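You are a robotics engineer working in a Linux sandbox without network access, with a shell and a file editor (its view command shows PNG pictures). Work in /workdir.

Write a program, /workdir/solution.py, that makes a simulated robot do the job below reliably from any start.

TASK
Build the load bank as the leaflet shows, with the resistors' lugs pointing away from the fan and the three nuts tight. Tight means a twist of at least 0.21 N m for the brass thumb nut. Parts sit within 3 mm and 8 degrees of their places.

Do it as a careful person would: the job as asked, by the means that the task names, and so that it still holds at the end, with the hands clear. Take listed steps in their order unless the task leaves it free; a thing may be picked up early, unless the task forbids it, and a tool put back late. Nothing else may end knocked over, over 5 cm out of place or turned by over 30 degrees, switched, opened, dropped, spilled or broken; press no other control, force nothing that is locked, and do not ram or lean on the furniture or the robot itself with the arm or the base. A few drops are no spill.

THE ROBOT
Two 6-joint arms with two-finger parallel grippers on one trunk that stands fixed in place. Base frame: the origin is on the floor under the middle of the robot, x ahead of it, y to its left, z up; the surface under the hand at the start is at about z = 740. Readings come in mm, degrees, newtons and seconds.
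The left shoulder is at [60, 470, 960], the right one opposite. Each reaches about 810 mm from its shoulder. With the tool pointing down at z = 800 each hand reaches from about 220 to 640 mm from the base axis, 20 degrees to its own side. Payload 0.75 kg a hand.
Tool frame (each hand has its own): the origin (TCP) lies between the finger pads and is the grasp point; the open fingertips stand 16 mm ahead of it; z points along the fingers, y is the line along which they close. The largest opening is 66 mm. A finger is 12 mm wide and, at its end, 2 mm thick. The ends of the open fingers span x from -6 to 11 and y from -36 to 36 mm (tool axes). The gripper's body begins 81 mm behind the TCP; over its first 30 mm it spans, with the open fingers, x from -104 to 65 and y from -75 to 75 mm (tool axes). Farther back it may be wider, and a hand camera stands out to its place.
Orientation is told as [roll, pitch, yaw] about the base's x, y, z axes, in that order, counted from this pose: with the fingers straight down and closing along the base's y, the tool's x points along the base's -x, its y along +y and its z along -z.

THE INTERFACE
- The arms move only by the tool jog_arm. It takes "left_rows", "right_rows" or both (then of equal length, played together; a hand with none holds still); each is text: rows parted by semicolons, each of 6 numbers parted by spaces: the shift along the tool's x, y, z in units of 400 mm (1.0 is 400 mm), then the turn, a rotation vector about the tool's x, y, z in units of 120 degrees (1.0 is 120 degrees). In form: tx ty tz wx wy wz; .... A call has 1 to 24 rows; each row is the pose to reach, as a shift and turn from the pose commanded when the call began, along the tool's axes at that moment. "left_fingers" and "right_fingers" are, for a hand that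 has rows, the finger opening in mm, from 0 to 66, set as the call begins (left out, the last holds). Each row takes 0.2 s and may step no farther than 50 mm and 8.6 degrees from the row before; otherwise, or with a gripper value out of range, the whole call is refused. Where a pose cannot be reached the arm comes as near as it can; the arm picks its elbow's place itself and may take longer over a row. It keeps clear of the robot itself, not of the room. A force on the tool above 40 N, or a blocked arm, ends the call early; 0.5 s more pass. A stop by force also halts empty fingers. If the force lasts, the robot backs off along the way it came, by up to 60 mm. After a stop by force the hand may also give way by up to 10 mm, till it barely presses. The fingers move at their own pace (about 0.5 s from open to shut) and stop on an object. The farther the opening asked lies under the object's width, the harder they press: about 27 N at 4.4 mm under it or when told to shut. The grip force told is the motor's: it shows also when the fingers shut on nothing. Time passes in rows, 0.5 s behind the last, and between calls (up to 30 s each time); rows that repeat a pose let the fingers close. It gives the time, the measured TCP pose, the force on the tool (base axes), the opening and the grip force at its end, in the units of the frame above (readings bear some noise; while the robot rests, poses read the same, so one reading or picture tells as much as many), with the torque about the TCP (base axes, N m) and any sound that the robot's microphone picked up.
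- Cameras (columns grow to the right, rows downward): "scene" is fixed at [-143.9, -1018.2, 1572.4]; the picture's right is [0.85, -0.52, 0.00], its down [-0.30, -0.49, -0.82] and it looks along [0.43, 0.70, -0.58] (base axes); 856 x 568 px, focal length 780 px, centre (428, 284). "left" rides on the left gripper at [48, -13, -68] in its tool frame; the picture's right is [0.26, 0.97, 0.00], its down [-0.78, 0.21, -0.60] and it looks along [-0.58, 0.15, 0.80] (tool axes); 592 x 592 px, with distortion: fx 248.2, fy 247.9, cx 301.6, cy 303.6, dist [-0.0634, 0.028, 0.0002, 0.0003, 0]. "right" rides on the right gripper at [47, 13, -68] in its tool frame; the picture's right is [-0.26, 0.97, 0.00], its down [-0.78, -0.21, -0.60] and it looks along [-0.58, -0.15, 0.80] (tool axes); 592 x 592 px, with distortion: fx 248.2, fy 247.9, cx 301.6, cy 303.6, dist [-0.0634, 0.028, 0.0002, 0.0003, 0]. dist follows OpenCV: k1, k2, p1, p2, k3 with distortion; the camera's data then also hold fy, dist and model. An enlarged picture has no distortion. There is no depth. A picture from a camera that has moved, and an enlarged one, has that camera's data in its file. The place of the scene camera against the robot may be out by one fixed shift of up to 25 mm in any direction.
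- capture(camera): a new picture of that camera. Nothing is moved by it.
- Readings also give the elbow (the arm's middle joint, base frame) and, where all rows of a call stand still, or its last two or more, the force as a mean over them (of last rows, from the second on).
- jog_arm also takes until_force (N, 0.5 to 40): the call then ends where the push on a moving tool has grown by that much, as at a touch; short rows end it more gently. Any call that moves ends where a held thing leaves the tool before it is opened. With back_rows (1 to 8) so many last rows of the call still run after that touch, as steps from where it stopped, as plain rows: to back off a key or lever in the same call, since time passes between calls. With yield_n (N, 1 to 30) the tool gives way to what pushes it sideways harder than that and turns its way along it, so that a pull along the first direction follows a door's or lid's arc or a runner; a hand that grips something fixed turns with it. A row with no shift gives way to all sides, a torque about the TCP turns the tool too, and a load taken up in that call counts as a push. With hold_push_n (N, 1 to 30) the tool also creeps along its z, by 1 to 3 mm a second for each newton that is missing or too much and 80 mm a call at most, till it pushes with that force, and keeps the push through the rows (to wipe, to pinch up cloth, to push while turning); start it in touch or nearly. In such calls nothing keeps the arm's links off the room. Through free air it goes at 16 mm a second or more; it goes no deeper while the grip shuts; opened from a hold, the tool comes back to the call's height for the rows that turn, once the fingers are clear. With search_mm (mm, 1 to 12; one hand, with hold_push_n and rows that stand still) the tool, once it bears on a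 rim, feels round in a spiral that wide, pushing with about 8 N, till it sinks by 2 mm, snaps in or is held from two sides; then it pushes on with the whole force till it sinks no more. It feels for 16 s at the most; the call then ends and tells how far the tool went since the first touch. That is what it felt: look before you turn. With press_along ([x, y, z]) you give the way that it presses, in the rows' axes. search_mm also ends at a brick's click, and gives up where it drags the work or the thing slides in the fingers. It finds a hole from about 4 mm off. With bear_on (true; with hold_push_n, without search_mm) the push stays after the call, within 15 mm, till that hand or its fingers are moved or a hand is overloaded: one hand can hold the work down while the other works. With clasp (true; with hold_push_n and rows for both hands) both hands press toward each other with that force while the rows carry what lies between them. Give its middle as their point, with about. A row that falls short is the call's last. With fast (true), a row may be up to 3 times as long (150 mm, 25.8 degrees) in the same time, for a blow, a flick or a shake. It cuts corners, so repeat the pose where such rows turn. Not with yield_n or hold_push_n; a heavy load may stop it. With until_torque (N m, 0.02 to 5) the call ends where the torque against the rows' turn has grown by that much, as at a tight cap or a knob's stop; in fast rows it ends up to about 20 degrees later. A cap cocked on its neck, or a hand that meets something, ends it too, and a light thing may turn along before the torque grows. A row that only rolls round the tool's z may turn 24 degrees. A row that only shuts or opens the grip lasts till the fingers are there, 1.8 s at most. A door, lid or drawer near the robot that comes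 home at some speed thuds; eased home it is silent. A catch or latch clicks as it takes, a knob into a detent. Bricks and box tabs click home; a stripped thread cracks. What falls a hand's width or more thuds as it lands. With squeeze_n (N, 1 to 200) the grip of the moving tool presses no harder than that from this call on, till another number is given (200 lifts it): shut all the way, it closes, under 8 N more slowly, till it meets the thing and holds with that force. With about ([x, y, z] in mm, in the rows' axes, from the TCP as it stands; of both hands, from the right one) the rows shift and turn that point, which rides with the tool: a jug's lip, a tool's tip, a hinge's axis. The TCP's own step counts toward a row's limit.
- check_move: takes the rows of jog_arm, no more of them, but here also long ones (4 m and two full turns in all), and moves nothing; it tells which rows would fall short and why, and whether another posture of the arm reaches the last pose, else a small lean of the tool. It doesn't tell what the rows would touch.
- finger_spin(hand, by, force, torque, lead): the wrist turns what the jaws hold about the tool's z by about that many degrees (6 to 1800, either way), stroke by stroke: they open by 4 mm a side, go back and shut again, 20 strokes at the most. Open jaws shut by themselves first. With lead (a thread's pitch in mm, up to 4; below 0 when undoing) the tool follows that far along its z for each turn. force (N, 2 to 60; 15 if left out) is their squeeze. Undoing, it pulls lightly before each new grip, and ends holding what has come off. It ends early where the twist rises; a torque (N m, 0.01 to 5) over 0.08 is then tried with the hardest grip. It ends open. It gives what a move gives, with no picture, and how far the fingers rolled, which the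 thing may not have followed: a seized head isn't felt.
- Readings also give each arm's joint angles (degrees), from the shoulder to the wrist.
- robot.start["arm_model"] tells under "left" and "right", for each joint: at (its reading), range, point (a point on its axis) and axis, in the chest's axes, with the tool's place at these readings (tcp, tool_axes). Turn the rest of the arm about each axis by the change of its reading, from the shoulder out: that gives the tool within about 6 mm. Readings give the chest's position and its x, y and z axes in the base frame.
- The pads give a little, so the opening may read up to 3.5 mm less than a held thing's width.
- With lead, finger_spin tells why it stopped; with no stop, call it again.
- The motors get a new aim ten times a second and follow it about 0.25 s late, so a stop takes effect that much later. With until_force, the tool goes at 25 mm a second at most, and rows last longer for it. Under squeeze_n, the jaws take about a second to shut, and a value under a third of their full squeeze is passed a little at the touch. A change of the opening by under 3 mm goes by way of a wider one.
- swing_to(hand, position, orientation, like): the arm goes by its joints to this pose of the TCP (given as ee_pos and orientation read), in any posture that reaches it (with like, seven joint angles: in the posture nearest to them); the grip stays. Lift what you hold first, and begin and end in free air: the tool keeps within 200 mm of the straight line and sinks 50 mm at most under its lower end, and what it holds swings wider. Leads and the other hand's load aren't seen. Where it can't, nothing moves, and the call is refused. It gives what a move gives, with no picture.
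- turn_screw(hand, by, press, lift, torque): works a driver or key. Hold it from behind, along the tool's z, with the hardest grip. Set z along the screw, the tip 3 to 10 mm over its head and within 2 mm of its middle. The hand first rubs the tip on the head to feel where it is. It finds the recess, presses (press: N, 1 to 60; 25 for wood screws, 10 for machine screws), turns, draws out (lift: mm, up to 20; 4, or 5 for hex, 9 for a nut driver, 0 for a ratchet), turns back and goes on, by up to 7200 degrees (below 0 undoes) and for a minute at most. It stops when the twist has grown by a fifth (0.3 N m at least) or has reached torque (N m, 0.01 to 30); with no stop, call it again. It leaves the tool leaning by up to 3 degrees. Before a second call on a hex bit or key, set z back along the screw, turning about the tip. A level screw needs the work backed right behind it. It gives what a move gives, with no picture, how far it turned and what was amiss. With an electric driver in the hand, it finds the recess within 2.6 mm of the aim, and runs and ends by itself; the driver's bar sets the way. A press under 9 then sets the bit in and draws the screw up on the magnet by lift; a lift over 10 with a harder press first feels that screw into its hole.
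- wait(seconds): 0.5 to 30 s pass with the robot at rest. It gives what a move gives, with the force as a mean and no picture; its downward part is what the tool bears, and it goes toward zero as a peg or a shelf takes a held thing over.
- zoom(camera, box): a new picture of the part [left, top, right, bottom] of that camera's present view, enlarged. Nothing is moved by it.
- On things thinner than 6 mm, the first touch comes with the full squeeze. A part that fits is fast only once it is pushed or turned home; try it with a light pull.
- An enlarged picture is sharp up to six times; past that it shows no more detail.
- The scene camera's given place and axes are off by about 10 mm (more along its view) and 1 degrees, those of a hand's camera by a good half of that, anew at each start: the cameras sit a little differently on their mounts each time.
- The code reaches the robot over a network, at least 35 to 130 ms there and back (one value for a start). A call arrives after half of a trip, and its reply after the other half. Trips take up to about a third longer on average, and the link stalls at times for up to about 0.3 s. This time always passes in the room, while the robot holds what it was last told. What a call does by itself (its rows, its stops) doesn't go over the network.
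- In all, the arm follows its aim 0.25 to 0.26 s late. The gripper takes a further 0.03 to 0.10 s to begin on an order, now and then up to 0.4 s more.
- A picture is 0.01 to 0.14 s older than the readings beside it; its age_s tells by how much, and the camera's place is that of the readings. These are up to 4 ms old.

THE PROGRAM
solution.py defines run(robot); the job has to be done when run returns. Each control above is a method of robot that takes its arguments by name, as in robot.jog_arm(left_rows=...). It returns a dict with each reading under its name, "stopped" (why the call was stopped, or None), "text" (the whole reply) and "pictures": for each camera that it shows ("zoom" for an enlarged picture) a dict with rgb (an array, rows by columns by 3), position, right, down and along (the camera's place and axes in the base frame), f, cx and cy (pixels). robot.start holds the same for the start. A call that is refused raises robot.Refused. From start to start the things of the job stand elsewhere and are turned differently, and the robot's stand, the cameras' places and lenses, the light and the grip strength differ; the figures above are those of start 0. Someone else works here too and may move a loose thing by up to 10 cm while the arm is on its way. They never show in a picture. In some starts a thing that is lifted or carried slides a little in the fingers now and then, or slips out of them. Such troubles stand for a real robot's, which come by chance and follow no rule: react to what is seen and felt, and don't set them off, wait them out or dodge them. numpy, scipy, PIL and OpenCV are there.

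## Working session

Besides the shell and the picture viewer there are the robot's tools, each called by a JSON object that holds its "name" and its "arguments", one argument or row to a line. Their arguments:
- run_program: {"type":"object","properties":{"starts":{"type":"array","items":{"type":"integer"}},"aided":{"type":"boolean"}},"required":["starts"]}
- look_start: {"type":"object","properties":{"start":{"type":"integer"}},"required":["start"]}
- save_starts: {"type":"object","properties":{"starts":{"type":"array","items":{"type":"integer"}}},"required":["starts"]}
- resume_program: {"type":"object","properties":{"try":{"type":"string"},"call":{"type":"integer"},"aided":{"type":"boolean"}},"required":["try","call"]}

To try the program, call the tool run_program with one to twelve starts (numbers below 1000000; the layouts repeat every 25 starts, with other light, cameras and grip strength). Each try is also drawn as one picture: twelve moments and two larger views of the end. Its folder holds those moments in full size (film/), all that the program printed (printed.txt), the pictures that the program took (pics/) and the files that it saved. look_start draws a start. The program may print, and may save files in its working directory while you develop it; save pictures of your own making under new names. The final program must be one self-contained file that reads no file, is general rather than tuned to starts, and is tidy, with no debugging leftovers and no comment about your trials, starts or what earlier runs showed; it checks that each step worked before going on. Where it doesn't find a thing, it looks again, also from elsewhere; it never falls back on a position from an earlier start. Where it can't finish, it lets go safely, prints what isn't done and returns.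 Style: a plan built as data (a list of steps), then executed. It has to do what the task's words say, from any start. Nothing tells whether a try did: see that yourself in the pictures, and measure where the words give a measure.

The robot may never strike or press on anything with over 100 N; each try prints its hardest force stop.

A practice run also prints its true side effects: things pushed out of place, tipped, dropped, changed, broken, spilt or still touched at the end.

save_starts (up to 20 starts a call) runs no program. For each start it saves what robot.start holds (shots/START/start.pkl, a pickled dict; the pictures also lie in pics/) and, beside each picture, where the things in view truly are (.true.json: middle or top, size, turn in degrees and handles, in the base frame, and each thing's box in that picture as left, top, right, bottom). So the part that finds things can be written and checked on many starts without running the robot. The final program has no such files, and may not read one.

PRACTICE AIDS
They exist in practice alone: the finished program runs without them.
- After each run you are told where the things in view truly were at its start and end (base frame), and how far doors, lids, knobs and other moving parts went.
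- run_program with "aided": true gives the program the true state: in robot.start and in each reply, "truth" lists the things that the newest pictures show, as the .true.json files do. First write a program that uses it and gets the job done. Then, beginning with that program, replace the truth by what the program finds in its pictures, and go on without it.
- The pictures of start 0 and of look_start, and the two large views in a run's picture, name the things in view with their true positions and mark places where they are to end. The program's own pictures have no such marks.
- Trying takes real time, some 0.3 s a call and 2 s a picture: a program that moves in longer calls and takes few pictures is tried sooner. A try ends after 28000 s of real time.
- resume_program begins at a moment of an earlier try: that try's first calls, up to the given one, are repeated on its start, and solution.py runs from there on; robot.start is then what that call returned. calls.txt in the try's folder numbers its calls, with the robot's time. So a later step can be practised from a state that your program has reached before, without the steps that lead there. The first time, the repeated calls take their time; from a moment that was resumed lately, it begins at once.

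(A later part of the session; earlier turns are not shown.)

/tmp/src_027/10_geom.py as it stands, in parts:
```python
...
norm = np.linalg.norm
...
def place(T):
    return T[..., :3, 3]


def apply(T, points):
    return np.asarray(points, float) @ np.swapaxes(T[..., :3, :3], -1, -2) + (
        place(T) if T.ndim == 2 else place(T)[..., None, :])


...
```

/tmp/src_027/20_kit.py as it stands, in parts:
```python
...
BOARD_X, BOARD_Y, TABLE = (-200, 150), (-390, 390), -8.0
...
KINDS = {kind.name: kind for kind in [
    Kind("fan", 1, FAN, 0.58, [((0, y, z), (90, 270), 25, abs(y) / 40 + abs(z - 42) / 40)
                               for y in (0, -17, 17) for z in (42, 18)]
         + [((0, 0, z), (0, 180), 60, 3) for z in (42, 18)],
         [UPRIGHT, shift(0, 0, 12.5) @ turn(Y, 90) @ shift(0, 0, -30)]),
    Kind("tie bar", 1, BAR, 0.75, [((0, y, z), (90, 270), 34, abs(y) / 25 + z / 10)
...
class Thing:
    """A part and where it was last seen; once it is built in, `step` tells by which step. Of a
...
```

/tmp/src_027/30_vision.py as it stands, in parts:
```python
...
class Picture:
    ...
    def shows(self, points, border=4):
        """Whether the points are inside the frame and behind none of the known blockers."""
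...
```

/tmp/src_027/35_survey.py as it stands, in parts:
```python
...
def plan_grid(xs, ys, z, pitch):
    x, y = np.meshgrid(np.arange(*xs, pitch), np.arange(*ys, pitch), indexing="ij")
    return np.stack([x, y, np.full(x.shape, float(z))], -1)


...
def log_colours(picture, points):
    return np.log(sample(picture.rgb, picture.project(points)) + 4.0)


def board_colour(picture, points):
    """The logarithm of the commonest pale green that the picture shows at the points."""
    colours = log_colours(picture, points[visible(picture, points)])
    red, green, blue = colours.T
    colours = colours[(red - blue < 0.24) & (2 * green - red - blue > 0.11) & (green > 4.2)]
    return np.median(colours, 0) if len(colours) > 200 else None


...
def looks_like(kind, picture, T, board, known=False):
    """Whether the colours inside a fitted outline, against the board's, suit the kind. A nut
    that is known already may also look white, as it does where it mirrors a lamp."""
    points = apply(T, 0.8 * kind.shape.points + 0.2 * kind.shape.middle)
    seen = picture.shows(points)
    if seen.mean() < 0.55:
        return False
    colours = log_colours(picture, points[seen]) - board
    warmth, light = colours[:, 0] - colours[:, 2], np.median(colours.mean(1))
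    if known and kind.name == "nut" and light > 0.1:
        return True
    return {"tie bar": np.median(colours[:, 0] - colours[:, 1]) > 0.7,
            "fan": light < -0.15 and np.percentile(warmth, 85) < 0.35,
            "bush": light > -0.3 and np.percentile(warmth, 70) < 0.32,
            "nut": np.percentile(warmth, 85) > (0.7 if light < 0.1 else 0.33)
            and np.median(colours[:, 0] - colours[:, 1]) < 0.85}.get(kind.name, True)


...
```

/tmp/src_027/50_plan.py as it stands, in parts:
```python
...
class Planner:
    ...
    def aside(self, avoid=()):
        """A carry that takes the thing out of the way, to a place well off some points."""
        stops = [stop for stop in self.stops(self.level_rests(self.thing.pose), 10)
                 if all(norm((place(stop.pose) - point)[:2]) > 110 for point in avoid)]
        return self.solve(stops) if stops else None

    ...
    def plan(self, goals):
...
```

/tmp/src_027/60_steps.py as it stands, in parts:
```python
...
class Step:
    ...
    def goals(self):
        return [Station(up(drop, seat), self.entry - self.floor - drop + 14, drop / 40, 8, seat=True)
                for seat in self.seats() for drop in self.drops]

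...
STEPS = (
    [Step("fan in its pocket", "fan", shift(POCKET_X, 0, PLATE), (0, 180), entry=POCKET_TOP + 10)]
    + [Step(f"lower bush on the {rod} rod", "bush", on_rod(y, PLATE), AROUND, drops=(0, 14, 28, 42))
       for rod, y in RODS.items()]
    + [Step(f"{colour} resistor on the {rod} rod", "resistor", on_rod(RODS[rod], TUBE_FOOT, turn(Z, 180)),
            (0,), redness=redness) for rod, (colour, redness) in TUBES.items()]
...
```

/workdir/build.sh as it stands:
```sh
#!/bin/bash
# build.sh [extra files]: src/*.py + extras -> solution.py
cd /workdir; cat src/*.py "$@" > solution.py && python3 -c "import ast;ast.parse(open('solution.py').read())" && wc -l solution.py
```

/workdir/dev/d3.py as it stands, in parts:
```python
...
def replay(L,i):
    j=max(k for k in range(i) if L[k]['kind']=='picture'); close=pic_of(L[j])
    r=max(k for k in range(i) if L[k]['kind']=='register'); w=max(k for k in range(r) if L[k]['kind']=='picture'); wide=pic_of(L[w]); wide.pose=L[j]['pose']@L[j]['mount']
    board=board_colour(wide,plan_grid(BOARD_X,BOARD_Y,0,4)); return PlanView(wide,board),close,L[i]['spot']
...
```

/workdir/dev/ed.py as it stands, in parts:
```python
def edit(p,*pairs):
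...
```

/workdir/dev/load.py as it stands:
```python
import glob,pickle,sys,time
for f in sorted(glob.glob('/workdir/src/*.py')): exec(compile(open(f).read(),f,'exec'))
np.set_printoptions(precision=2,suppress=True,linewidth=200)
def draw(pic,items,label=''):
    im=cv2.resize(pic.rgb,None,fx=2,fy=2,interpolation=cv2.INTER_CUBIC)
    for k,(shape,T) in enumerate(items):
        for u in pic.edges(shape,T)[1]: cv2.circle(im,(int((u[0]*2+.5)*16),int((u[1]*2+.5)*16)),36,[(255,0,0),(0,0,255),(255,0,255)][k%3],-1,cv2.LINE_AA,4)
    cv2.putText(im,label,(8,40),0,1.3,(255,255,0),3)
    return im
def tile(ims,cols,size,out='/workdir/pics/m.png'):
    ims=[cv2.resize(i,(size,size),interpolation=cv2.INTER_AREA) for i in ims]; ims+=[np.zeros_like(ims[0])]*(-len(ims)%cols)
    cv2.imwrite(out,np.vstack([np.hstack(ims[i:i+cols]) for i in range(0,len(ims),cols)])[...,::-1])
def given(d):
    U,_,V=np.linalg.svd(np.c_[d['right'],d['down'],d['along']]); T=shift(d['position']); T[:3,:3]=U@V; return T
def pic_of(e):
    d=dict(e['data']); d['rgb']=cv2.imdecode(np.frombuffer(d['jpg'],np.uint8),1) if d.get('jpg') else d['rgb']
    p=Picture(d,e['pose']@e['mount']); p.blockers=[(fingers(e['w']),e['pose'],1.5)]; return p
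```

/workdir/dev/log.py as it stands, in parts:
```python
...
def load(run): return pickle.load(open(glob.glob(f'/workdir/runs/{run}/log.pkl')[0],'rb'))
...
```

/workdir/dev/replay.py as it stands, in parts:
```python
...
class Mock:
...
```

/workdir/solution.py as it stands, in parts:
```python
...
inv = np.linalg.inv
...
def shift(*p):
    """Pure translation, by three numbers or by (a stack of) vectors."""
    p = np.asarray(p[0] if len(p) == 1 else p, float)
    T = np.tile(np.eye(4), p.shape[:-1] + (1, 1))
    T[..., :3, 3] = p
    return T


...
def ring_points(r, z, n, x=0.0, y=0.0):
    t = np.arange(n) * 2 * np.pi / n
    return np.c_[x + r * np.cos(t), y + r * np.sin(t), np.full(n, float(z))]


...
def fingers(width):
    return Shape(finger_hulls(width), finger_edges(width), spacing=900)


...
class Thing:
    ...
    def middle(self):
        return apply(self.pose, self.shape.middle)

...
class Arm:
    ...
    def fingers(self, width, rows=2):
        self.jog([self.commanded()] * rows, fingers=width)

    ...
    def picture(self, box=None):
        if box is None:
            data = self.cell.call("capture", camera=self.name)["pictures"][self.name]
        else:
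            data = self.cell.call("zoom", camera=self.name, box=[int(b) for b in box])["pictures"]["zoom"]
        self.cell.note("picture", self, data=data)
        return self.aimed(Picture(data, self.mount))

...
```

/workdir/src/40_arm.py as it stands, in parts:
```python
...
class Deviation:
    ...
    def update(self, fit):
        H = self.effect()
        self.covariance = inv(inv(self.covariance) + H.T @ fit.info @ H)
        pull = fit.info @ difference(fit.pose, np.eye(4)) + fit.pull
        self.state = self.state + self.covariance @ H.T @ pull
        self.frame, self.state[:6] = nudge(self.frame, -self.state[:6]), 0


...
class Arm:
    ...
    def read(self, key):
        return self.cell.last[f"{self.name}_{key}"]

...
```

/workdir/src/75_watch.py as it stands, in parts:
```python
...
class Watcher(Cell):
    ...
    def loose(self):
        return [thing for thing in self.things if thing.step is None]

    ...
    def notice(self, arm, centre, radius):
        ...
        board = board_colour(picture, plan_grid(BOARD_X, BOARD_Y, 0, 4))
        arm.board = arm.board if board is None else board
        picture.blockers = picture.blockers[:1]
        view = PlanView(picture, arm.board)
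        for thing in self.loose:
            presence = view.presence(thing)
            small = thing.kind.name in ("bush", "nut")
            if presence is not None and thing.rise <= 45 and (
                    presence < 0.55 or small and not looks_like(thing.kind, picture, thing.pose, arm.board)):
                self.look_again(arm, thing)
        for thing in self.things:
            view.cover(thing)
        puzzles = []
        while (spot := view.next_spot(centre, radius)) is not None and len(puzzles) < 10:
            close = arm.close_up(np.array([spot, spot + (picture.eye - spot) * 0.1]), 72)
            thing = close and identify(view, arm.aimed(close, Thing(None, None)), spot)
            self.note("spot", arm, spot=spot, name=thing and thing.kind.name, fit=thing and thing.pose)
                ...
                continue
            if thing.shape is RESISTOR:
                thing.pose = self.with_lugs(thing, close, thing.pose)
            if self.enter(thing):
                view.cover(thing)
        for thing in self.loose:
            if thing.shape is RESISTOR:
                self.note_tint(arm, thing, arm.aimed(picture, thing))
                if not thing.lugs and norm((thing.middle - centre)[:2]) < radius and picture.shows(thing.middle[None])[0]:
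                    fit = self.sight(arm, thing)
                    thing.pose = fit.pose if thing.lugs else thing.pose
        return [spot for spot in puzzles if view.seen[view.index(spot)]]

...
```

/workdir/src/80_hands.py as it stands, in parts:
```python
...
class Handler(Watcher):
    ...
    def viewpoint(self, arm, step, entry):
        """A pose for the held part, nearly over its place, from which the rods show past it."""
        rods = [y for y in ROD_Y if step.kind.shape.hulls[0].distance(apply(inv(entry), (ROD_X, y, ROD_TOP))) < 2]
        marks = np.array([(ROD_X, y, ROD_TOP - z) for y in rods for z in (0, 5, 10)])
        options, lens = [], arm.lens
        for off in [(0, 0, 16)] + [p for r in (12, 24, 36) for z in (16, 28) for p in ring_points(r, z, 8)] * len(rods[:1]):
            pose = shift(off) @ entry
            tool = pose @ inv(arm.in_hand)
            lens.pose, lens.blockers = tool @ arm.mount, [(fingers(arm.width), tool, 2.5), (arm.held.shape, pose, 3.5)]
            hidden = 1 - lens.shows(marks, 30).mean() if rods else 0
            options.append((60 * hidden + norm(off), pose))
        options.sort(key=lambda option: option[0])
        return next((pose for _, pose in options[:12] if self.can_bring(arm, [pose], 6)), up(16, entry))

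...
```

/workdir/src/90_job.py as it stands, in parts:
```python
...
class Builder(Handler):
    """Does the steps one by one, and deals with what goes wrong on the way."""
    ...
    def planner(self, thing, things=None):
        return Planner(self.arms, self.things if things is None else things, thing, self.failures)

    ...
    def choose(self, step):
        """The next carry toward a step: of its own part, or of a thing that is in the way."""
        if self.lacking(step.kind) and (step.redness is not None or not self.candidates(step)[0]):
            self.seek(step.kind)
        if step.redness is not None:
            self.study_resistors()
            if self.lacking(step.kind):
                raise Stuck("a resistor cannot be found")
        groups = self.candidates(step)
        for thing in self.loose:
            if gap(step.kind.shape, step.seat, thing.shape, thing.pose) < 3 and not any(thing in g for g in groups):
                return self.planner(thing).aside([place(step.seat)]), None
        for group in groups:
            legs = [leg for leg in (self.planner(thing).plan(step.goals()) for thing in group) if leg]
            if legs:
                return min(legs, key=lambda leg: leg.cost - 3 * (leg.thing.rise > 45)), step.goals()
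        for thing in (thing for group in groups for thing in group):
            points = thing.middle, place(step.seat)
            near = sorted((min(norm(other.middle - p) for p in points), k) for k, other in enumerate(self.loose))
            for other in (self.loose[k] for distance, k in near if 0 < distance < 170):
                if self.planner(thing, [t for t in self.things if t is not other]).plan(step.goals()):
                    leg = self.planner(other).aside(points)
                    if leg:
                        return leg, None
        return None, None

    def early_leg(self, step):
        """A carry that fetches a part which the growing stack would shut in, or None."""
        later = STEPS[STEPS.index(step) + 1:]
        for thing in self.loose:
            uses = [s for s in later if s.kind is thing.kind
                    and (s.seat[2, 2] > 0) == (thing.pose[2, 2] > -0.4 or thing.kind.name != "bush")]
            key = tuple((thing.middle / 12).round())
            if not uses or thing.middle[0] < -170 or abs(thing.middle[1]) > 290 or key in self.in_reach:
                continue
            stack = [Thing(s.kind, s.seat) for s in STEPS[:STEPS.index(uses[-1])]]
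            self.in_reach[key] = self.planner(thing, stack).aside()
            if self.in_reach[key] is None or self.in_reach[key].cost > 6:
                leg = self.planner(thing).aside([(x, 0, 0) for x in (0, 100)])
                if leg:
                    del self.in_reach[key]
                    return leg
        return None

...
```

```bash
cd /workdir && for s in 56 61 57 48 54; do echo == $s; python3 dev/log.py 028_start$s leg | grep -v "^##" | cut -d' ' -f2,3,5- | cut -c1-100; done
```

```text
== 56
76 r fan c0.8 [  67. -329.    0.][22. 23.] seat
112 r bush c1.1 [-128.  110.    0.][30. 30.] seat
161 l bush c3.7 [-219.  307.   -8.][8. 8.][-150.  125.    0.]
199 r bush c1.1 [-149.  124.    0.][7. 8.] seat
245 r bush c8.8 [-126. -182.   17.][45. 45.][-145.75  -62.36   15.  ]
285 r bush c2.0 [-146.  -63.   15.][45. 45.] seat
338 r resistor c3.6 [103.  20.   0.][30. 30.][-150.  -55.    0.]
367 r resistor c0.4 [-151.  -56.    0.][22. 22.] seat
411 r resistor c0.1 [ -39. -372.    2.][8. 8.] seat
455 l resistor c2.6 [-98. 233.   0.][8. 8.][-150.  125.    0.]
485 r resistor c0.0 [-151.  125.    0.][0. 0.] seat
536 r bush c1.2 [-126. -243.   17.][15. 15.] seat
585 r bush c0.9 [-126. -303.   17.][0. 0.] seat
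625 l tie bar c4.0 [ 74. 250.  12.][30. 30.][-75. 335.   0.]
663 l bush c14.5 [123. 241.   0.][37. 38.][-150.  335.    0.]
691 l bush c14.8 [125. 239.   0.][37. 38.][-150.  335.    0.]
728 l bush c9.3 [-148.  337.    0.][45. 45.][-157.36  210.75   15.  ]
762 r bush c2.7 [-158.  211.   15.][38. 52.] seat
816 l tie bar c12.4 [-73. 334.   1.][52. 52.] seat
856 r nut c0.4 [-131.   23.    0.][15. 15.] seat
1204 r nut c0.9 [137. -48.   0.][30. 30.] seat
1390 r nut c6.2 [-213. -148.    6.][0. 0.][-150.   -32.5   14. ]
1423 r nut c1.7 [-151.  -33.   14.][45. 45.] seat
== 61
68 r fan c0.6 [-125.   -5.    0.][15. 15.] seat
110 r bush c0.8 [-205.   -2.   -1.][ 4. 30.] seat
116 r bush c0.8 [-203.   -5.   -1.][ 4. 30.] seat
137 r bush c0.8 [-203.   -4.   -1.][ 4. 30.] seat
159 r bush c0.8 [-203.   -4.   -1.][ 4. 30.] seat
213 r bush c1.6 [-151.  239.    0.][30. 30.] seat
259 l bush c3.6 [-42. 338.   0.][0. 0.][-60. 155.   0.]
295 r bush c1.1 [-60. 155.   0.][30. 30.] seat
315 l bush c3.7 [ 12. 136.   0.][15. 15.][-135.   20.    0.]
348 r bush c1.1 [-135.   20.    0.][30. 30.] seat
405 r resistor c0.5 [-118.  -79.    0.][23. 22.] seat
463 r resistor c0.4 [123. -69.   0.][23. 23.] seat
523 l resistor c9.1 [-196.  404.    9.][2. 1.][-36.03 177.5   16.5 ]
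561 r resistor c2.8 [-36. 177.  16.][38. 52.] seat
628 r bush c1.3 [-125. -242.   17.][15. 15.] seat
673 r bush c1.0 [-125. -182.   17.][0. 0.] seat
709 r bush c0.8 [-125. -303.   17.][0. 0.] seat
754 l tie bar c2.4 [ 74. 251.  12.][45. 45.] seat
790 r nut c0.4 [-178.  140.    1.][15. 15.] seat
1148 r nut c0.2 [-195.   92.    0.][8. 8.] seat
1314 l nut c1.3 [-202.  199.   -1.][ 5. 52.] seat
== 57
75 r fan c1.7 [ -42. -311.    0.][23. 23.] seat
118 r bush c1.9 [-189.   -6.    0.][22. 23.] seat
159 l bush c3.8 [-210.  276.   -3.][ 5. 15.][-150.  140.    0.]
203 r bush c1.2 [-150.  140.    0.][30. 30.] seat
235 r bush c1.1 [-171.  200.    0.][30. 30.] seat
287 l bush c4.6 [  6. 185.   0.][15. 15.][-150.  140.    0.]
321 r bush c1.4 [-151.  140.    0.][15. 15.] seat
368 r resistor c3.7 [124.  69.  -0.][53. 52.] seat
428 r resistor c2.9 [-118.   70.    0.][7. 8.][-150. -100.    0.]
458 r resistor c0.4 [-150. -101.    0.][22. 22.] seat
499 r resistor c0.7 [-67. 141.   0.][30. 30.] seat
542 r bush c1.5 [-126. -243.   17.][23. 23.] seat
581 r bush c1.2 [-126. -183.   17.][15. 15.] seat
620 r bush c0.8 [-126. -304.   17.][0. 0.] seat
656 l tie bar c4.6 [ 75. 250.  12.][45. 45.] seat
694 r nut c0.6 [  89. -156.    0.][22. 23.] seat
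1077 r nut c0.3 [-122.  -33.    0.][15. 15.] seat
1097 r nut c0.3 [-120.  -35.    0.][15. 15.] seat
1272 r nut c0.2 [-197. -288.    0.][0. 0.] seat
== 48
83 r bush c0.1 [-110.  -10.    0.][8. 8.][  30. -250.    0.]
142 r resistor c2.7 [138. -19.   0.][52. 52.][  35.17 -320.69    0.  ]
174 r fan c5.2 [ -56. -376.    0.][52. 52.] seat
223 l bush c0.7 [-177.  149.   -4.][15. 30.] seat
278 r bush c1.1 [  41. -245.    0.][30. 30.] seat
325 l bush c3.5 [-167.  374.   -8.][0. 0.][-113.54  140.6     0.  ]
358 r bush c1.0 [-114.  141.    0.][30. 30.] seat
406 r resistor c1.3 [  36. -323.    0.][38. 37.] seat
456 r resistor c0.7 [-185. -256.    0.][30. 30.] seat
557 r resistor c0.8 [-30.   8.  27.][30. 30.] seat
618 l resistor c4.8 [138. 120.   3.][45. 45.][-126.92  -53.94    0.  ]
662 r resistor c0.4 [-128.  -54.    0.][22. 23.] seat
717 r bush c2.1 [-114. -230.   17.][38. 38.] seat
762 r bush c1.5 [-118. -291.   17.][23. 23.] seat
805 r bush c1.3 [-110. -170.   17.][15. 15.] seat
840 l tie bar c5.8 [118. 251.  12.][30. 30.] seat
889 l nut c0.8 [-138.  261.    0.][30. 30.] seat
1313 r nut c0.6 [ -59. -247.    0.][23. 23.] seat
1723 l nut c3.2 [  4. 166.   0.][52. 52.] seat
== 54
96 r fan c0.8 [ 122. -264.    0.][15. 15.] seat
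152 r bush c1.1 [-82. 202.   0.][30. 30.] seat
199 r bush c1.1 [-166.  115.    0.][0. 0.] seat
240 l bush c3.8 [ 20. 312.   0.][15. 15.][-75. 245.   0.]
274 r bush c1.0 [-75. 245.   0.][30. 30.] seat
320 l resistor c3.3 [  5. 226.   0.][22. 23.][-150.  125.    0.]
361 r resistor c0.2 [-149.  124.    0.][15. 15.] seat
417 r resistor c0.0 [-194. -229.    0.][7. 8.] seat
458 r resistor c1.9 [-172.  361.    0.][45. 45.] seat
518 r bush c1.0 [-127. -246.   17.][8. 8.] seat
557 r bush c0.8 [-126. -184.   17.][0. 0.] seat
595 r bush c0.8 [-126. -306.   17.][0. 0.] seat
627 l tie bar c8.4 [ 73. 248.  12.][30. 30.][-150.  110.    0.]
660 r tie bar c0.6 [-150.  109.    0.][0. 0.] seat
702 r nut c0.2 [-170.   19.    0.][8. 8.] seat
878 r nut c0.2 [   4. -297.    0.][0. 0.] seat
1050 r nut c0.5 [-208.  -58.   -4.][ 7. 23.] seat
1056 r nut c0.5 [-207.  -60.   -1.][10. 22.] seat
```

```bash
cd /workdir && python3 dev/log.py 028_start61 "" 105 215 | cut -c1-130; python3 dev/log.py 028_start48 "" 456 618 | cut -c1-130;  python3 dev/log.py 028_start57 leg,spot,sight,inspect,hold,"led in" 200 250 | cut -c1-130
```

```text
## fan in its pocket
130 106 r descend 0.1 0.0 1.3 -0.1 0.3 -0.1 F[14.  6. 12.]
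132 106 r hold q0.85 -0.1 0.3 0.0 -0.4 -0.1 0.1
136 110 r register q0.96 n63 0.2 0.0 -0.7 0.0 0.0 0.1
138 110 r sight q0.94 0.1 -0.2 -0.1 -0.6 0.2 -0.2
139 110 r inspect quality=0.94 count=105.26 miss=[ 0.28 -0.07  0.72]
## lower bush on the left rod
141 110 r leg bush c0.8 [-205.   -2.   -1.][ 4. 30.] seat
145 116 r register q1.00 n58 0.1 0.9 -0.7 0.1 0.2 -0.1
147 116 r sight q0.91 1.8 -2.4 1.5 -0.1 -0.2 -0.1
149 116 r spot [-201.5    0. ] bush [-203.   -5.   -1.] tilt 26
151 116 r spot [-181.5   65. ]
153 116 r spot [-229.  145.]
154 116 r leg bush c0.8 [-203.   -5.   -1.][ 4. 30.] seat
158 124 r register q1.00 n59 0.2 -0.1 -0.2 -0.0 0.0 -0.1
160 124 r sight q0.88 0.9 -0.1 1.3 0.0 -0.4 0.0
162 124 r spot [-201.5    0. ]
164 124 r spot [-181.5   65. ]
166 124 r spot [-229.   142.5]
170 137 r register q0.92 n313 0.2 0.1 -0.0 0.1 -0.1 0.1
172 137 r spot [-204.    -2.5] bush [-203.   -4.   -1.] tilt 26
173 137 r leg bush c0.8 [-203.   -4.   -1.][ 4. 30.] seat
177 147 r register q1.00 n61 0.2 0.2 -0.6 0.0 0.1 -0.1
179 147 r sight q0.88 0.1 -0.8 1.0 -0.1 -0.5 -0.1
181 147 r spot [-201.5    0. ]
183 147 r spot [-181.5   65. ]
185 147 r spot [-229.   142.5]
189 159 r register q0.89 n306 0.1 -0.1 0.1 -0.0 -0.1 -0.0
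191 159 r spot [-204.    -2.5] bush [-203.   -4.   -1.] tilt 26
192 159 r leg bush c0.8 [-203.   -4.   -1.][ 4. 30.] seat
196 169 r register q1.00 n60 0.2 0.0 -0.4 0.0 0.1 -0.0
198 169 r sight q0.88 0.2 -0.7 1.0 -0.2 -0.6 -0.2
200 169 r spot [-181.5   65. ]
202 169 r spot [-229.   142.5]
206 174 r register q1.00 n15 -1.0 -0.1 0.2 -0.0 0.1 0.0
208 174 r sight q0.84 0.2 0.3 1.3 0.0 -0.1 0.0
212 179 r at grasp 0.6 0.1 0.0 -0.1 -0.4 0.2 F[ 2.  2. -1.]
213 180 r shut w28.7 f32.9
216 182 r hold q0.86 -0.1 -0.1 0.4 0.2 -0.1 -0.4
220 191 r register q0.93 n231 0.5 -0.8 1.0 0.0 0.0 0.0
222 191 r hold q0.84 0.1 0.0 0.1 -0.1 0.1 0.1
223 191 r register q0.97 n68 0.4 0.0 0.3 0.1 0.2 -0.1
229 197 r lined up -0.3 -0.3 0.5 -0.2 0.2 -0.2 F[ 2.  2. -7.]
231 197 r hold q0.86 -0.0 -0.0 0.0 0.0 -0.0 -0.0
233 198 r plunge -0.2 0.3 -13.6 -0.8 0.6 -0.0 F[-5. -7.  2.]
235 198 r hold q0.83 0.0 0.0 -0.1 -0.0 0.0 0.0
236 198 r led in beside=0.85 depth=8.07 turned=1.24
238 200 r descend 0.3 0.1 0.6 -0.1 0.2 -0.3 F[2. 4. 6.]
240 203 r descend -0.3 0.3 0.3 0.1 0.1 0.0 F[3. 4. 4.]
242 205 r descend -0.1 0.4 0.2 0.3 0.1 0.1 F[3. 4. 4.]
244 207 r descend -0.7 -0.6 -0.7 -0.0 0.3 0.1 F[ -6. -11.   4.]
246 207 r hold q0.71 0.0 -0.0 -0.0 0.0 0.0 -0.0
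250 213 r register q0.94 n249 -0.0 -0.5 0.2 -0.0 -0.0 0.0
252 213 r sight q0.83 0.2 -0.5 -1.3 -0.1 -0.1 -0.0
253 213 r inspect quality=0.83 count=95.62 miss=[ 0.55 -1.32  0.13]
## lower bush on the middle rod
255 213 r leg bush c1.6 [-151.  239.    0.][30. 30.] seat
## brown resistor on the middle rod
516 459 r register q0.79 n260 -0.8 0.4 -0.0 -0.0 0.0 -0.1
520 461 r register q0.97 n92 -0.8 -1.1 -0.9 0.1 -0.2 0.1
522 461 r sight q0.93 0.9 1.0 1.4 -0.1 -0.1 1.4
529 468 r at grasp -0.9 -0.1 -0.3 -0.2 -0.2 0.2 F[-1. -1. -2.]
530 470 r shut w30.4 f30.8
533 472 r hold q0.85 1.6 1.0 1.0 -0.6 1.4 -0.1
537 479 r register q0.75 n139 1.1 -0.1 0.3 0.0 0.2 -0.1
539 479 r hold q0.77 1.7 1.6 0.4 -0.9 1.1 -0.7
540 479 r register q0.87 n53 -0.5 0.2 -0.1 -0.1 -0.0 0.0
557 495 r lined up -0.1 -0.2 -1.7 0.1 0.3 0.0 F[ 1.  1. -7.]
559 495 r hold q0.75 -1.4 0.6 -0.7 -0.4 -1.0 0.0
563 497 r register q0.76 n147 0.4 0.0 0.0 0.1 -0.0 0.1
565 497 r hold q0.76 1.4 0.9 0.5 -0.4 1.0 -0.7
566 497 r register q0.80 n58 -0.0 0.6 0.2 -0.1 -0.0 -0.1
569 501 r lined up -0.1 0.3 2.2 -0.0 0.2 0.1 F[18. 20.  2.]
571 501 r hold q0.73 -1.6 0.4 -0.8 -0.4 -1.2 0.1
575 503 r register q0.70 n140 0.0 -0.7 -0.1 -0.0 0.1 0.1
577 503 r hold q0.75 0.2 1.2 -0.1 -0.5 0.0 -0.8
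578 503 r register q0.76 n57 0.1 0.4 0.1 -0.0 -0.0 -0.0
588 513 r lined up 0.6 0.1 1.3 -0.3 0.3 -0.5 F[12. 13. -1.]
590 513 r hold q0.73 -0.5 0.3 -0.2 -0.1 -0.4 -0.2
592 514 r plunge -0.3 -0.0 -15.1 -1.0 1.2 -0.0 F[-5. -5.  0.]
594 514 r hold q0.73 0.4 0.4 0.1 0.0 0.3 -0.6
595 514 r led in beside=2.47 depth=9.05 turned=2.41
597 516 r descend 1.0 0.3 4.0 0.2 0.0 -0.3 F[16. 16. -0.]
599 519 r descend -0.2 -1.0 -1.7 -0.2 0.1 -0.3 F[1. 1. 4.]
601 521 r descend 0.5 0.0 -0.7 -0.4 0.0 -0.1 F[3. 2. 4.]
603 523 r descend 3.2 1.5 9.3 0.2 -1.3 0.4 F[ 6.  8. 12.]
605 523 r hold q0.75 -0.6 -0.1 -0.3 0.3 -0.7 -0.5
611 529 r descend 2.6 1.4 9.5 0.4 -0.9 0.4 F[ 2.  2. 10.]
613 529 r hold q0.72 -1.1 -0.2 -0.7 0.0 -1.0 0.2
621 536 r descend 3.2 2.1 9.4 0.3 -1.1 0.3 F[ 5.  4. 12.]
623 536 r hold q0.73 -1.3 -0.3 -0.6 0.1 -1.1 0.1
633 546 r register q0.86 n113 -0.8 -0.3 -0.8 0.0 -0.1 -0.0
635 546 r sight q0.83 -4.5 8.0 7.0 1.6 0.2 2.3
636 546 r inspect quality=0.83 count=146.34 miss=[9.23 6.96 2.8 ]
640 557 r register q0.92 n144 -0.1 0.2 0.4 0.1 0.0 0.1
642 557 r sight q0.71 -3.6 4.1 8.0 -0.3 -0.8 0.9
643 557 r inspect quality=0.71 count=137.34 miss=[5.52 8.03 1.25]
644 557 r leg resistor c0.8 [-30.   8.  27.][30. 30.] seat
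648 563 r register q0.90 n254 0.6 -0.4 -0.2 -0.0 0.0 -0.1
652 565 r register q0.89 n202 -0.4 0.4 -0.4 -0.0 -0.0 -0.0
654 565 r sight q0.84 -1.5 -0.4 0.2 -0.0 1.0 0.4
658 572 r at grasp -0.5 -0.5 0.6 0.6 0.6 0.5 F[ 0.  1. -2.]
659 573 r shut w30.7 f31.0
662 578 r hold q0.73 6.1 2.3 2.4 -1.8 4.3 0.0
666 580 r register q0.77 n159 0.8 0.0 0.2 -0.0 0.1 0.0
668 580 r hold q0.72 -0.9 1.0 -0.7 -0.7 -0.8 0.0
669 580 r register q0.78 n63 0.3 0.6 0.0 -0.1 -0.0 -0.0
681 592 r lined up 0.3 -0.2 -0.1 -0.2 0.5 -0.1 F[ 9. 10. -4.]
683 592 r hold q0.78 -1.5 1.4 -0.7 -0.8 -1.1 -0.4
687 594 r register q0.82 n141 -0.6 -0.7 -0.2 0.0 -0.0 0.0
689 594 r hold q0.75 -0.1 0.1 0.0 0.1 -0.1 -0.4
690 594 r register q0.90 n53 0.0 0.3 -0.3 -0.0 -0.1 -0.1
698 601 r lined up 0.4 0.8 -1.2 -0.3 0.2 0.2 F[ 3.  3. -2.]
700 601 r hold q0.75 0.1 -0.0 0.0 0.1 0.1 -0.2
702 602 r plunge -0.1 -0.1 -12.1 -0.7 0.9 -0.1 F[-3. -3.  0.]
704 602 r hold q0.76 -0.2 0.1 -0.1 0.0 -0.2 -0.2
705 602 r led in beside=1.71 depth=8.55 turned=1.64
707 605 r descend 0.3 -0.2 1.4 0.2 -0.1 -0.2 F[13. 15.  0.]
709 607 r descend -0.5 -1.9 -2.1 -0.2 -0.0 -0.4 F[-1. -3.  2.]
711 610 r descend -0.3 -0.4 -3.1 -0.3 0.0 -0.3 F[-2. -2.  3.]
714 612 r descend 2.5 -1.2 2.8 0.2 -0.3 -0.2 F[2. 1. 8.]
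716 612 r hold q0.69 -0.7 -0.3 -0.2 0.5 -0.6 -0.5
## lower bush on the middle rod
239 203 r leg bush c1.2 [-150.  140.    0.][30. 30.] seat
251 218 r sight q0.93 -0.3 0.5 1.5 -0.0 0.2 0.0
265 235 l spot [-169.   202.5] bush [-171.  200.    0.] tilt 0
266 235 r leg bush c1.1 [-171.  200.    0.][30. 30.] seat
274 247 r sight q0.73 0.3 -1.0 1.0 0.0 0.1 -0.2
280 250 r sight q0.84 0.1 -1.4 1.0 -0.1 0.1 0.0
```

```bash
cd /workdir && sed -n 8,30p dev/load.py; cat dev/see.py; python3 dev/see.py 028_start61 146 159 161 178 197 207
```

```text
    cv2.putText(im,label,(8,40),0,1.3,(255,255,0),3)
    return im
def tile(ims,cols,size,out='/workdir/pics/m.png'):
    ims=[cv2.resize(i,(size,size),interpolation=cv2.INTER_AREA) for i in ims]; ims+=[np.zeros_like(ims[0])]*(-len(ims)%cols)
    cv2.imwrite(out,np.vstack([np.hstack(ims[i:i+cols]) for i in range(0,len(ims),cols)])[...,::-1])
def given(d):
    U,_,V=np.linalg.svd(np.c_[d['right'],d['down'],d['along']]); T=shift(d['position']); T[:3,:3]=U@V; return T
def pic_of(e):
    d=dict(e['data']); d['rgb']=cv2.imdecode(np.frombuffer(d['jpg'],np.uint8),1) if d.get('jpg') else d['rgb']
    p=Picture(d,e['pose']@e['mount']); p.blockers=[(fingers(e['w']),e['pose'],1.5)]; return p
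# see.py RUN idx... : the picture at or before each log index, with the fit of that entry
exec(open('/workdir/dev/log.py').read().split("if __name__")[0])
L=load(sys.argv[1]); ims=[]
for i in map(int,sys.argv[2:]):
    e=L[i]; j=max(k for k in range(i+1) if L[k]['kind']=='picture'); p=pic_of(L[j])
    items=[(KIT,e['fit'])] if e['kind']=='register' else [(KINDS[e['name']].shape,e['fit'])] if e.get('name') and e.get('fit') is not None else []
    ims.append(draw(p,items,'%d %s'%(i,e['kind'])))
tile(ims,min(4,len(ims)),450 if len(ims)>2 else 600)
```

View /workdir/pics/m.png

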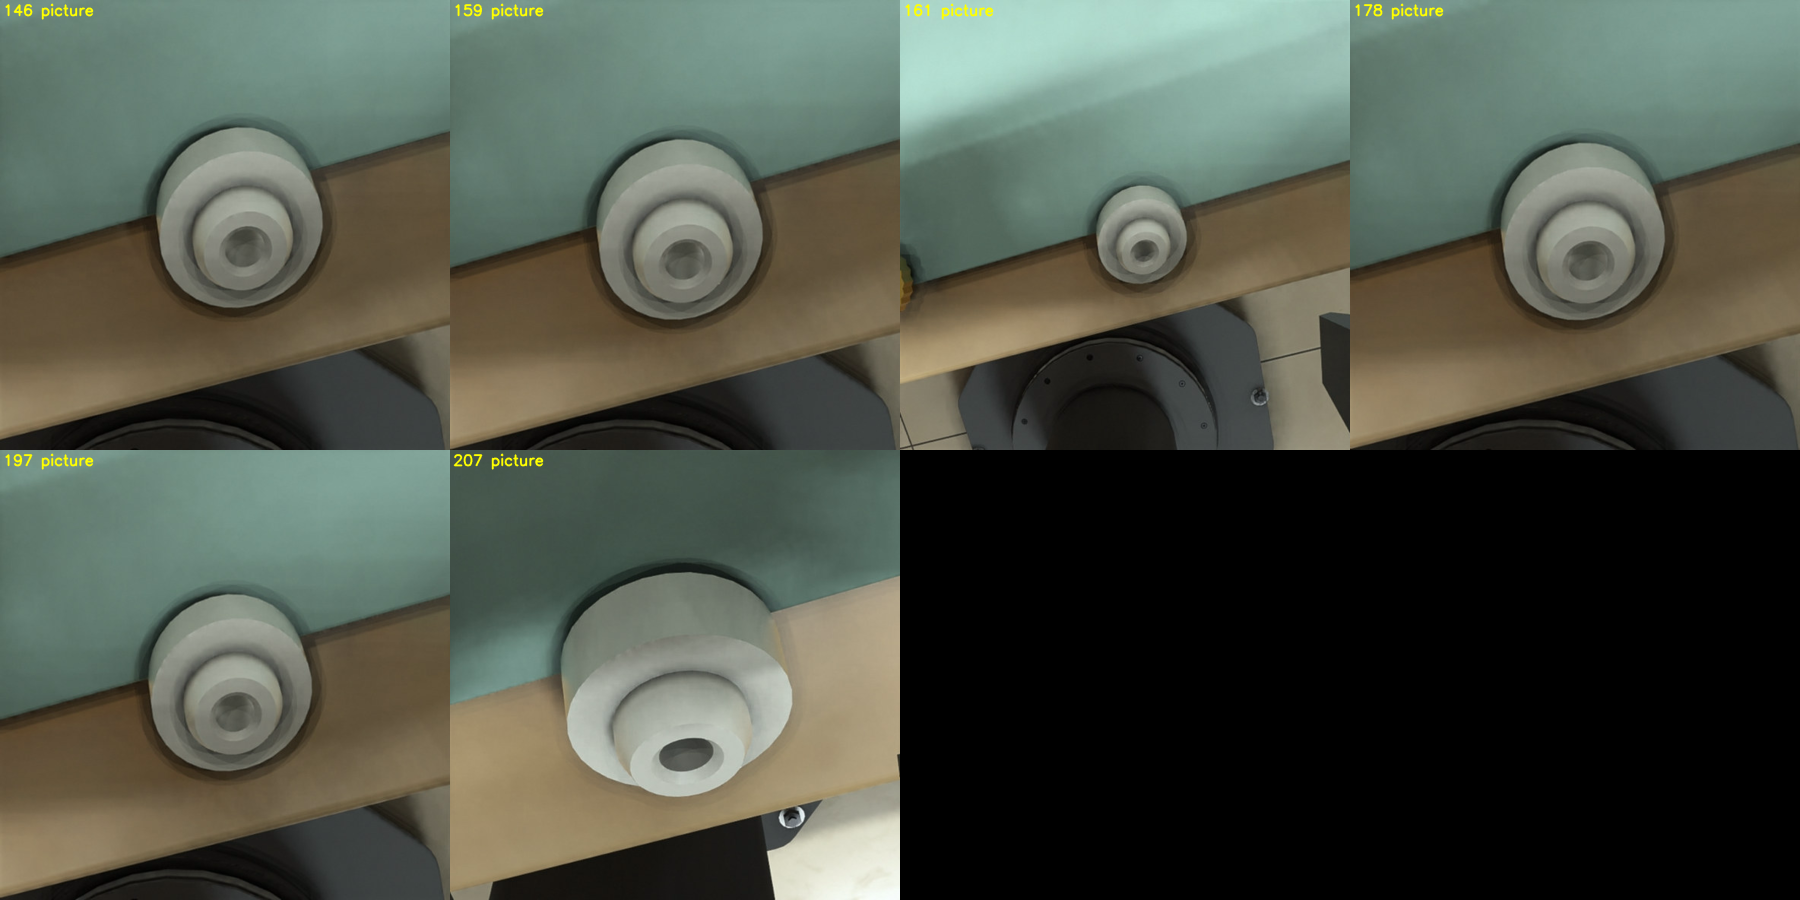

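```bash
cd /workdir && cat > dev/g8.py <<'EOF'
exec(open('/workdir/dev/log.py').read().split("if __name__")[0])
rows=[]
for d in sorted(glob.glob('runs/028_start*')):
    L=load(d[5:]); board={}
    S=pickle.load(open(d+'/state_00.pkl','rb'))
    for i,e in enumerate(L):
        if e['kind']=='sight' and e['name'] in('bush','nut','fan','tie bar') and e['quality']>0.6 and not(e['name']=='nut' and place(e['fit'])[2]>100):
            js=[k for k in range(i) if L[k]['kind']=='picture']; p=pic_of(L[js[-1]])
            w=pic_of([L[k] for k in js[-8:] if L[k]['data']['f']<300][-1]) if any(L[k]['data']['f']<300 for k in js[-8:]) else None
            b=board_colour(w,plan_grid(BOARD_X,BOARD_Y,0,4)) if w else None
            if b is None: continue
            sh=KINDS[e['name']].shape; pts=apply(e['fit'],0.8*sh.points+0.2*sh.middle); seen=p.shows(pts)
            if seen.mean()<0.55: continue
            c=log_colours(p,pts[seen])-b; wm=c[:,0]-c[:,2]
            rows.append((e['name'],np.median(c.mean(1)),np.percentile(wm,70),np.percentile(wm,85),np.median(c[:,0]-c[:,1]),d[-2:],i))
for n in('bush','nut','fan','tie bar'):
    R=[r for r in rows if r[0]==n]; A=np.array([r[1:5] for r in R]); print(n,len(R))
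    for k,name in enumerate(('light','w70','w85','r-g')): print('   ',name,np.percentile(A[:,k],[0,2,10,50,90,98,100]))
EOF
python3 dev/g8.py
```

```text
bush 160
    light [-0.5  -0.37 -0.2   0.06  0.31  0.4   0.5 ]
    w70 [0.08 0.13 0.15 0.18 0.21 0.24 0.24]
    w85 [0.12 0.15 0.16 0.19 0.23 0.26 0.27]
    r-g [0.07 0.12 0.16 0.18 0.19 0.2  0.21]
nut 57
    light [-1.01 -0.92 -0.73 -0.32  0.34  0.43  0.44]
    w70 [0.   0.01 0.11 1.12 1.21 1.24 1.27]
    w85 [0.   0.04 0.2  1.15 1.25 1.29 1.55]
    r-g [0.09 0.09 0.11 0.38 0.42 0.44 0.44]
fan 23
    light [-1.67 -1.6  -1.46 -1.29 -0.82 -0.77 -0.75]
    w70 [0.05 0.06 0.06 0.09 0.14 0.14 0.14]
    w85 [0.06 0.06 0.07 0.1  0.14 0.15 0.15]
    r-g [0.08 0.1  0.14 0.17 0.19 0.2  0.2 ]
tie bar 24
    light [-0.66 -0.63 -0.48 -0.41 -0.32 -0.26 -0.24]
    w70 [0.95 0.95 0.95 0.99 1.06 1.13 1.14]
    w85 [0.98 0.98 0.99 1.06 1.11 1.15 1.16]
    r-g [0.83 0.83 0.85 0.89 0.96 1.01 1.02]
```

```bash
cd /workdir && cat > /tmp/e6.py <<'EOF'
exec(open('/workdir/dev/ed.py').read())
edit('35_survey.py',('"bush": light > -0.3 and','"bush": light > -0.5 - 0.3 * known and'),
 ('''that is known already may also look white, as it does where it mirrors a lamp."""''','''that is known already may also look white, as in a lamp's glare, and a known bush dark."""'''))
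edit('75_watch.py',('''presence < 0.55 or small and not looks_like(thing.kind, picture, thing.pose, arm.board)):''','''presence < 0.55 or small and not looks_like(thing.kind, picture, thing.pose, arm.board)):'''))
edit('90_job.py',(('        for group in groups:\n','    def early_leg('),'''        for group in groups:
            legs = [leg for leg in (self.planner(thing).plan(step.goals()) for thing in group) if leg]
            if legs:
                return min(legs, key=lambda leg: leg.cost - 3 * (leg.thing.rise > 45)), step.goals()
            for thing in group:
                if leg := self.make_way(thing, step):
                    return leg, None
        return None, None

    def make_way(self, thing, step):
        """A carry that takes away what keeps a hand from bringing a thing to its seat, or None."""
        points = thing.middle, place(step.seat)
        near = sorted((min(norm(other.middle - p) for p in points), k) for k, other in enumerate(self.loose))
        for other in (self.loose[k] for distance, k in near if 0 < distance < 170):
            if self.planner(thing, [t for t in self.things if t is not other]).plan(step.goals()):
                if leg := self.planner(other).aside(points):
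                    return leg
        return None

'''))
EOF
python3 /tmp/e6.py && ./build.sh dev/logs.py && cat > dev/g9.py <<'EOF'
exec(open('/workdir/dev/replay.py').read())
run='028_start56'; m=Mock(run); L=m.L
c=Builder.__new__(Builder); c.last=m.last; c.arms=[m.arms['right'],m.arms['left']]; c.active=None; c.failures=[]; c.in_reach={}
S=pickle.load(open(f'runs/{run}/state_03.pkl','rb'))
for a in c.arms: a.deviation.__dict__.update(S['arms'][a.name]['dev'])
c.things=[]
for k,p,s,lugs,tints in S['things']: t=Thing(KINDS[k],p); t.step=None if s is None else STEPS[s]; t.lugs,t.tints=lugs,tints; c.things.append(t)
for step in STEPS[3:11]:
    for n in range(5):
        t=time.time(); leg,goals=c.early_leg(step),None
        if leg is None: leg,goals=c.choose(step)
        print(step.title[:26],'%.0fs'%(time.time()-t),leg.arm.name,leg.thing.kind.name,round(float(leg.cost),1),place(leg.thing.pose).round(),place(leg.station.pose).round())
        leg.thing.pose=leg.station.pose
        if leg.station.seat: leg.thing.pose=step.seat; leg.thing.step=step; break
EOF
python3 dev/g9.py
```

```text
2685 solution.py
lower bush on the right ro 8s left tie bar 4.0 [ 74. 250.  12.] [ 15. 335.   0.]
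lower bush on the right ro 3s left bush 6.0 [123. 241.   0.] [-75. 155.   0.]
lower bush on the right ro 1s right bush 1.0 [-75. 155.   0.] [-25. -65.  24.]Traceback (most recent call last):
  File "/workdir/dev/g9.py", line 11, in <module>
    if leg is None: leg,goals=c.choose(step)
                              ~~~~~~~~^^^^^^
  File "/workdir/src/90_job.py", line 35, in choose
    self.study_resistors()
    ~~~~~~~~~~~~~~~~~~~~^^
  File "/workdir/src/75_watch.py", line 165, in study_resistors
    self.search([(np.r_[thing.middle[:2] + off, 0], 0)], lambda: False)
    ~~~~~~~~~~~^^^^^^^^^^^^^^^^^^^^^^^^^^^^^^^^^^^^^^^^^^^^^^^^^^^^^^^^
  File "/workdir/src/75_watch.py", line 112, in search
    arm = self.look_at(np.array(point, float), distance, yaw)
  File "/workdir/src/70_cell.py", line 165, in look_at
    self.travel(arm, q, OPEN)
    ~~~~~~~~~~~^^^^^^^^^^^^^^
  File "/workdir/src/70_cell.py", line 148, in travel
    arm.follow(arm.spaced(best[1], 26 if arm.held else 36, ease=True), fingers=width)
    ~~~~~~~~~~^^^^^^^^^^^^^^^^^^^^^^^^^^^^^^^^^^^^^^^^^^^^^^^^^^^^^^^^^^^^^^^^^^^^^^^
  File "/workdir/src/40_arm.py", line 258, in follow
    self.commanded()
    ~~~~~~~~~~~~~~^^
  File "/workdir/src/40_arm.py", line 247, in commanded
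    reply = self.ask_swing(q)
  File "/workdir/src/40_arm.py", line 216, in ask_swing
    like = self.read("joint angles") + np.insert((q - self.q) * (mirror, 1, 1, mirror, 1, mirror), 2, 0)
           ~~~~~~~~~^^^^^^^^^^^^^^^^
  File "/workdir/src/40_arm.py", line 152, in read
    return self.cell.last[f"{self.name}_{key}"]
           ~~~~~~~~~~~~~~^^^^^^^^^^^^^^^^^^^^^^
KeyError: 'right_joint angles'
```

```bash
cd /workdir && sed -i 's/^for step in STEPS\[3:11\]:/c.study_resistors=lambda:None\nfor step in STEPS[3:14]:/' dev/g9.py && python3 dev/g9.py; ./build.sh >/dev/null; awk 'length>120{print FILENAME":"FNR": "length}' src/*.py | wc -l;  awk 'length>115 && !/\.note\(/{print FILENAME":"FNR": "length}' src/*.py
```

```text
lower bush on the right ro 8s left tie bar 4.0 [ 74. 250.  12.] [ 15. 335.   0.]
lower bush on the right ro 3s left bush 6.0 [123. 241.   0.] [-75. 155.   0.]
lower bush on the right ro 1s right bush 1.0 [-75. 155.   0.] [-25. -65.  24.]
green resistor on the left 0s right resistor 3.6 [103.  20.   0.] [-150.  -55.    0.]
green resistor on the left 0s right resistor 0.4 [-150.  -55.    0.] [-25.  65.  20.]
brown resistor on the midd 0s right resistor 0.1 [ -39. -372.    2.] [-25.   0.  20.]
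black resistor on the righ 0s left resistor 2.6 [-98. 233.   0.] [-150.  125.    0.]
black resistor on the righ 0s right resistor 0.0 [-150.  125.    0.] [-25. -65.  20.]
upper bush on the left rod 4s right bush 1.2 [-126. -243.   17.] [-25.  65. 120.]
upper bush on the middle r 4s right bush 0.9 [-126. -182.   17.] [-25.   0. 120.]
upper bush on the right ro 2s right bush 0.8 [-126. -303.   17.] [-25. -65. 120.]
tie bar over the rods 0s left tie bar 12.4 [ 15. 335.   0.] [-25.   0. 120.]
nut tight on the left rod 0s right nut 0.4 [-131.   23.    0.] [-25.  65. 134.]
nut tight on the middle ro 0s right nut 0.9 [137. -48.   0.] [-25.   0. 134.]
nut tight on the right rod 0s right nut 6.2 [-213. -148.    6.] [-150.  -32.   14.]
nut tight on the right rod 0s right nut 1.7 [-150.  -32.   14.] [-25. -65. 134.]
3
src/35_survey.py:84: 116
src/35_survey.py:186: 116
src/35_survey.py:188: 118
src/50_plan.py:85: 116
src/60_steps.py:36: 116
src/70_cell.py:119: 116
src/75_watch.py:38: 117
src/75_watch.py:85: 122
src/80_hands.py:143: 124
src/80_hands.py:146: 119
src/90_job.py:40: 116
```

```bash
cd /workdir && cat > /tmp/e7.py <<'EOF'
exec(open('/workdir/dev/ed.py').read())
edit('75_watch.py',('''                if not thing.lugs and norm((thing.middle - centre)[:2]) < radius and picture.shows(thing.middle[None])[0]:
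''','''                near = norm((thing.middle - centre)[:2]) < radius
                if near and not thing.lugs and picture.shows(thing.middle[None])[0]:
'''))
edit('80_hands.py',(('        options, lens = [], arm.lens','            hidden = 1 - lens'),'''        aside = [p for r in (12, 24, 36) for z in (16, 28) for p in ring_points(r, z, 8)] if rods else []
        options, lens = [], arm.lens
        for off in [(0, 0, 16)] + aside:
            pose = shift(off) @ entry
            tool = pose @ inv(arm.in_hand)
            lens.pose = tool @ arm.mount
            lens.blockers = [(fingers(arm.width), tool, 2.5), (arm.held.shape, pose, 3.5)]
'''))
EOF
python3 /tmp/e7.py && ./build.sh dev/logs.py && python3 -c "import ast;ast.parse(open('solution.py').read())" && python3 dev/g5.py 43 | tail -2 | cut -c1-120; rm -rf /tmp/src_029; cp -r src /tmp/src_029
```

```text
2688 solution.py
43 r nut 0.1s w22 room22 rows36(35) min47 max167 [-220. -186.] >75 2 [-220. -186.] >125 25 [-98. -65.] [-25.  -1.] el55
43 r nut 0.1s w20 room23 rows14(17) min48 max164 [  83. -158.] >75 4 [  55. -152.] >125 6 [  55. -152.] [-25. -65.] el56
```

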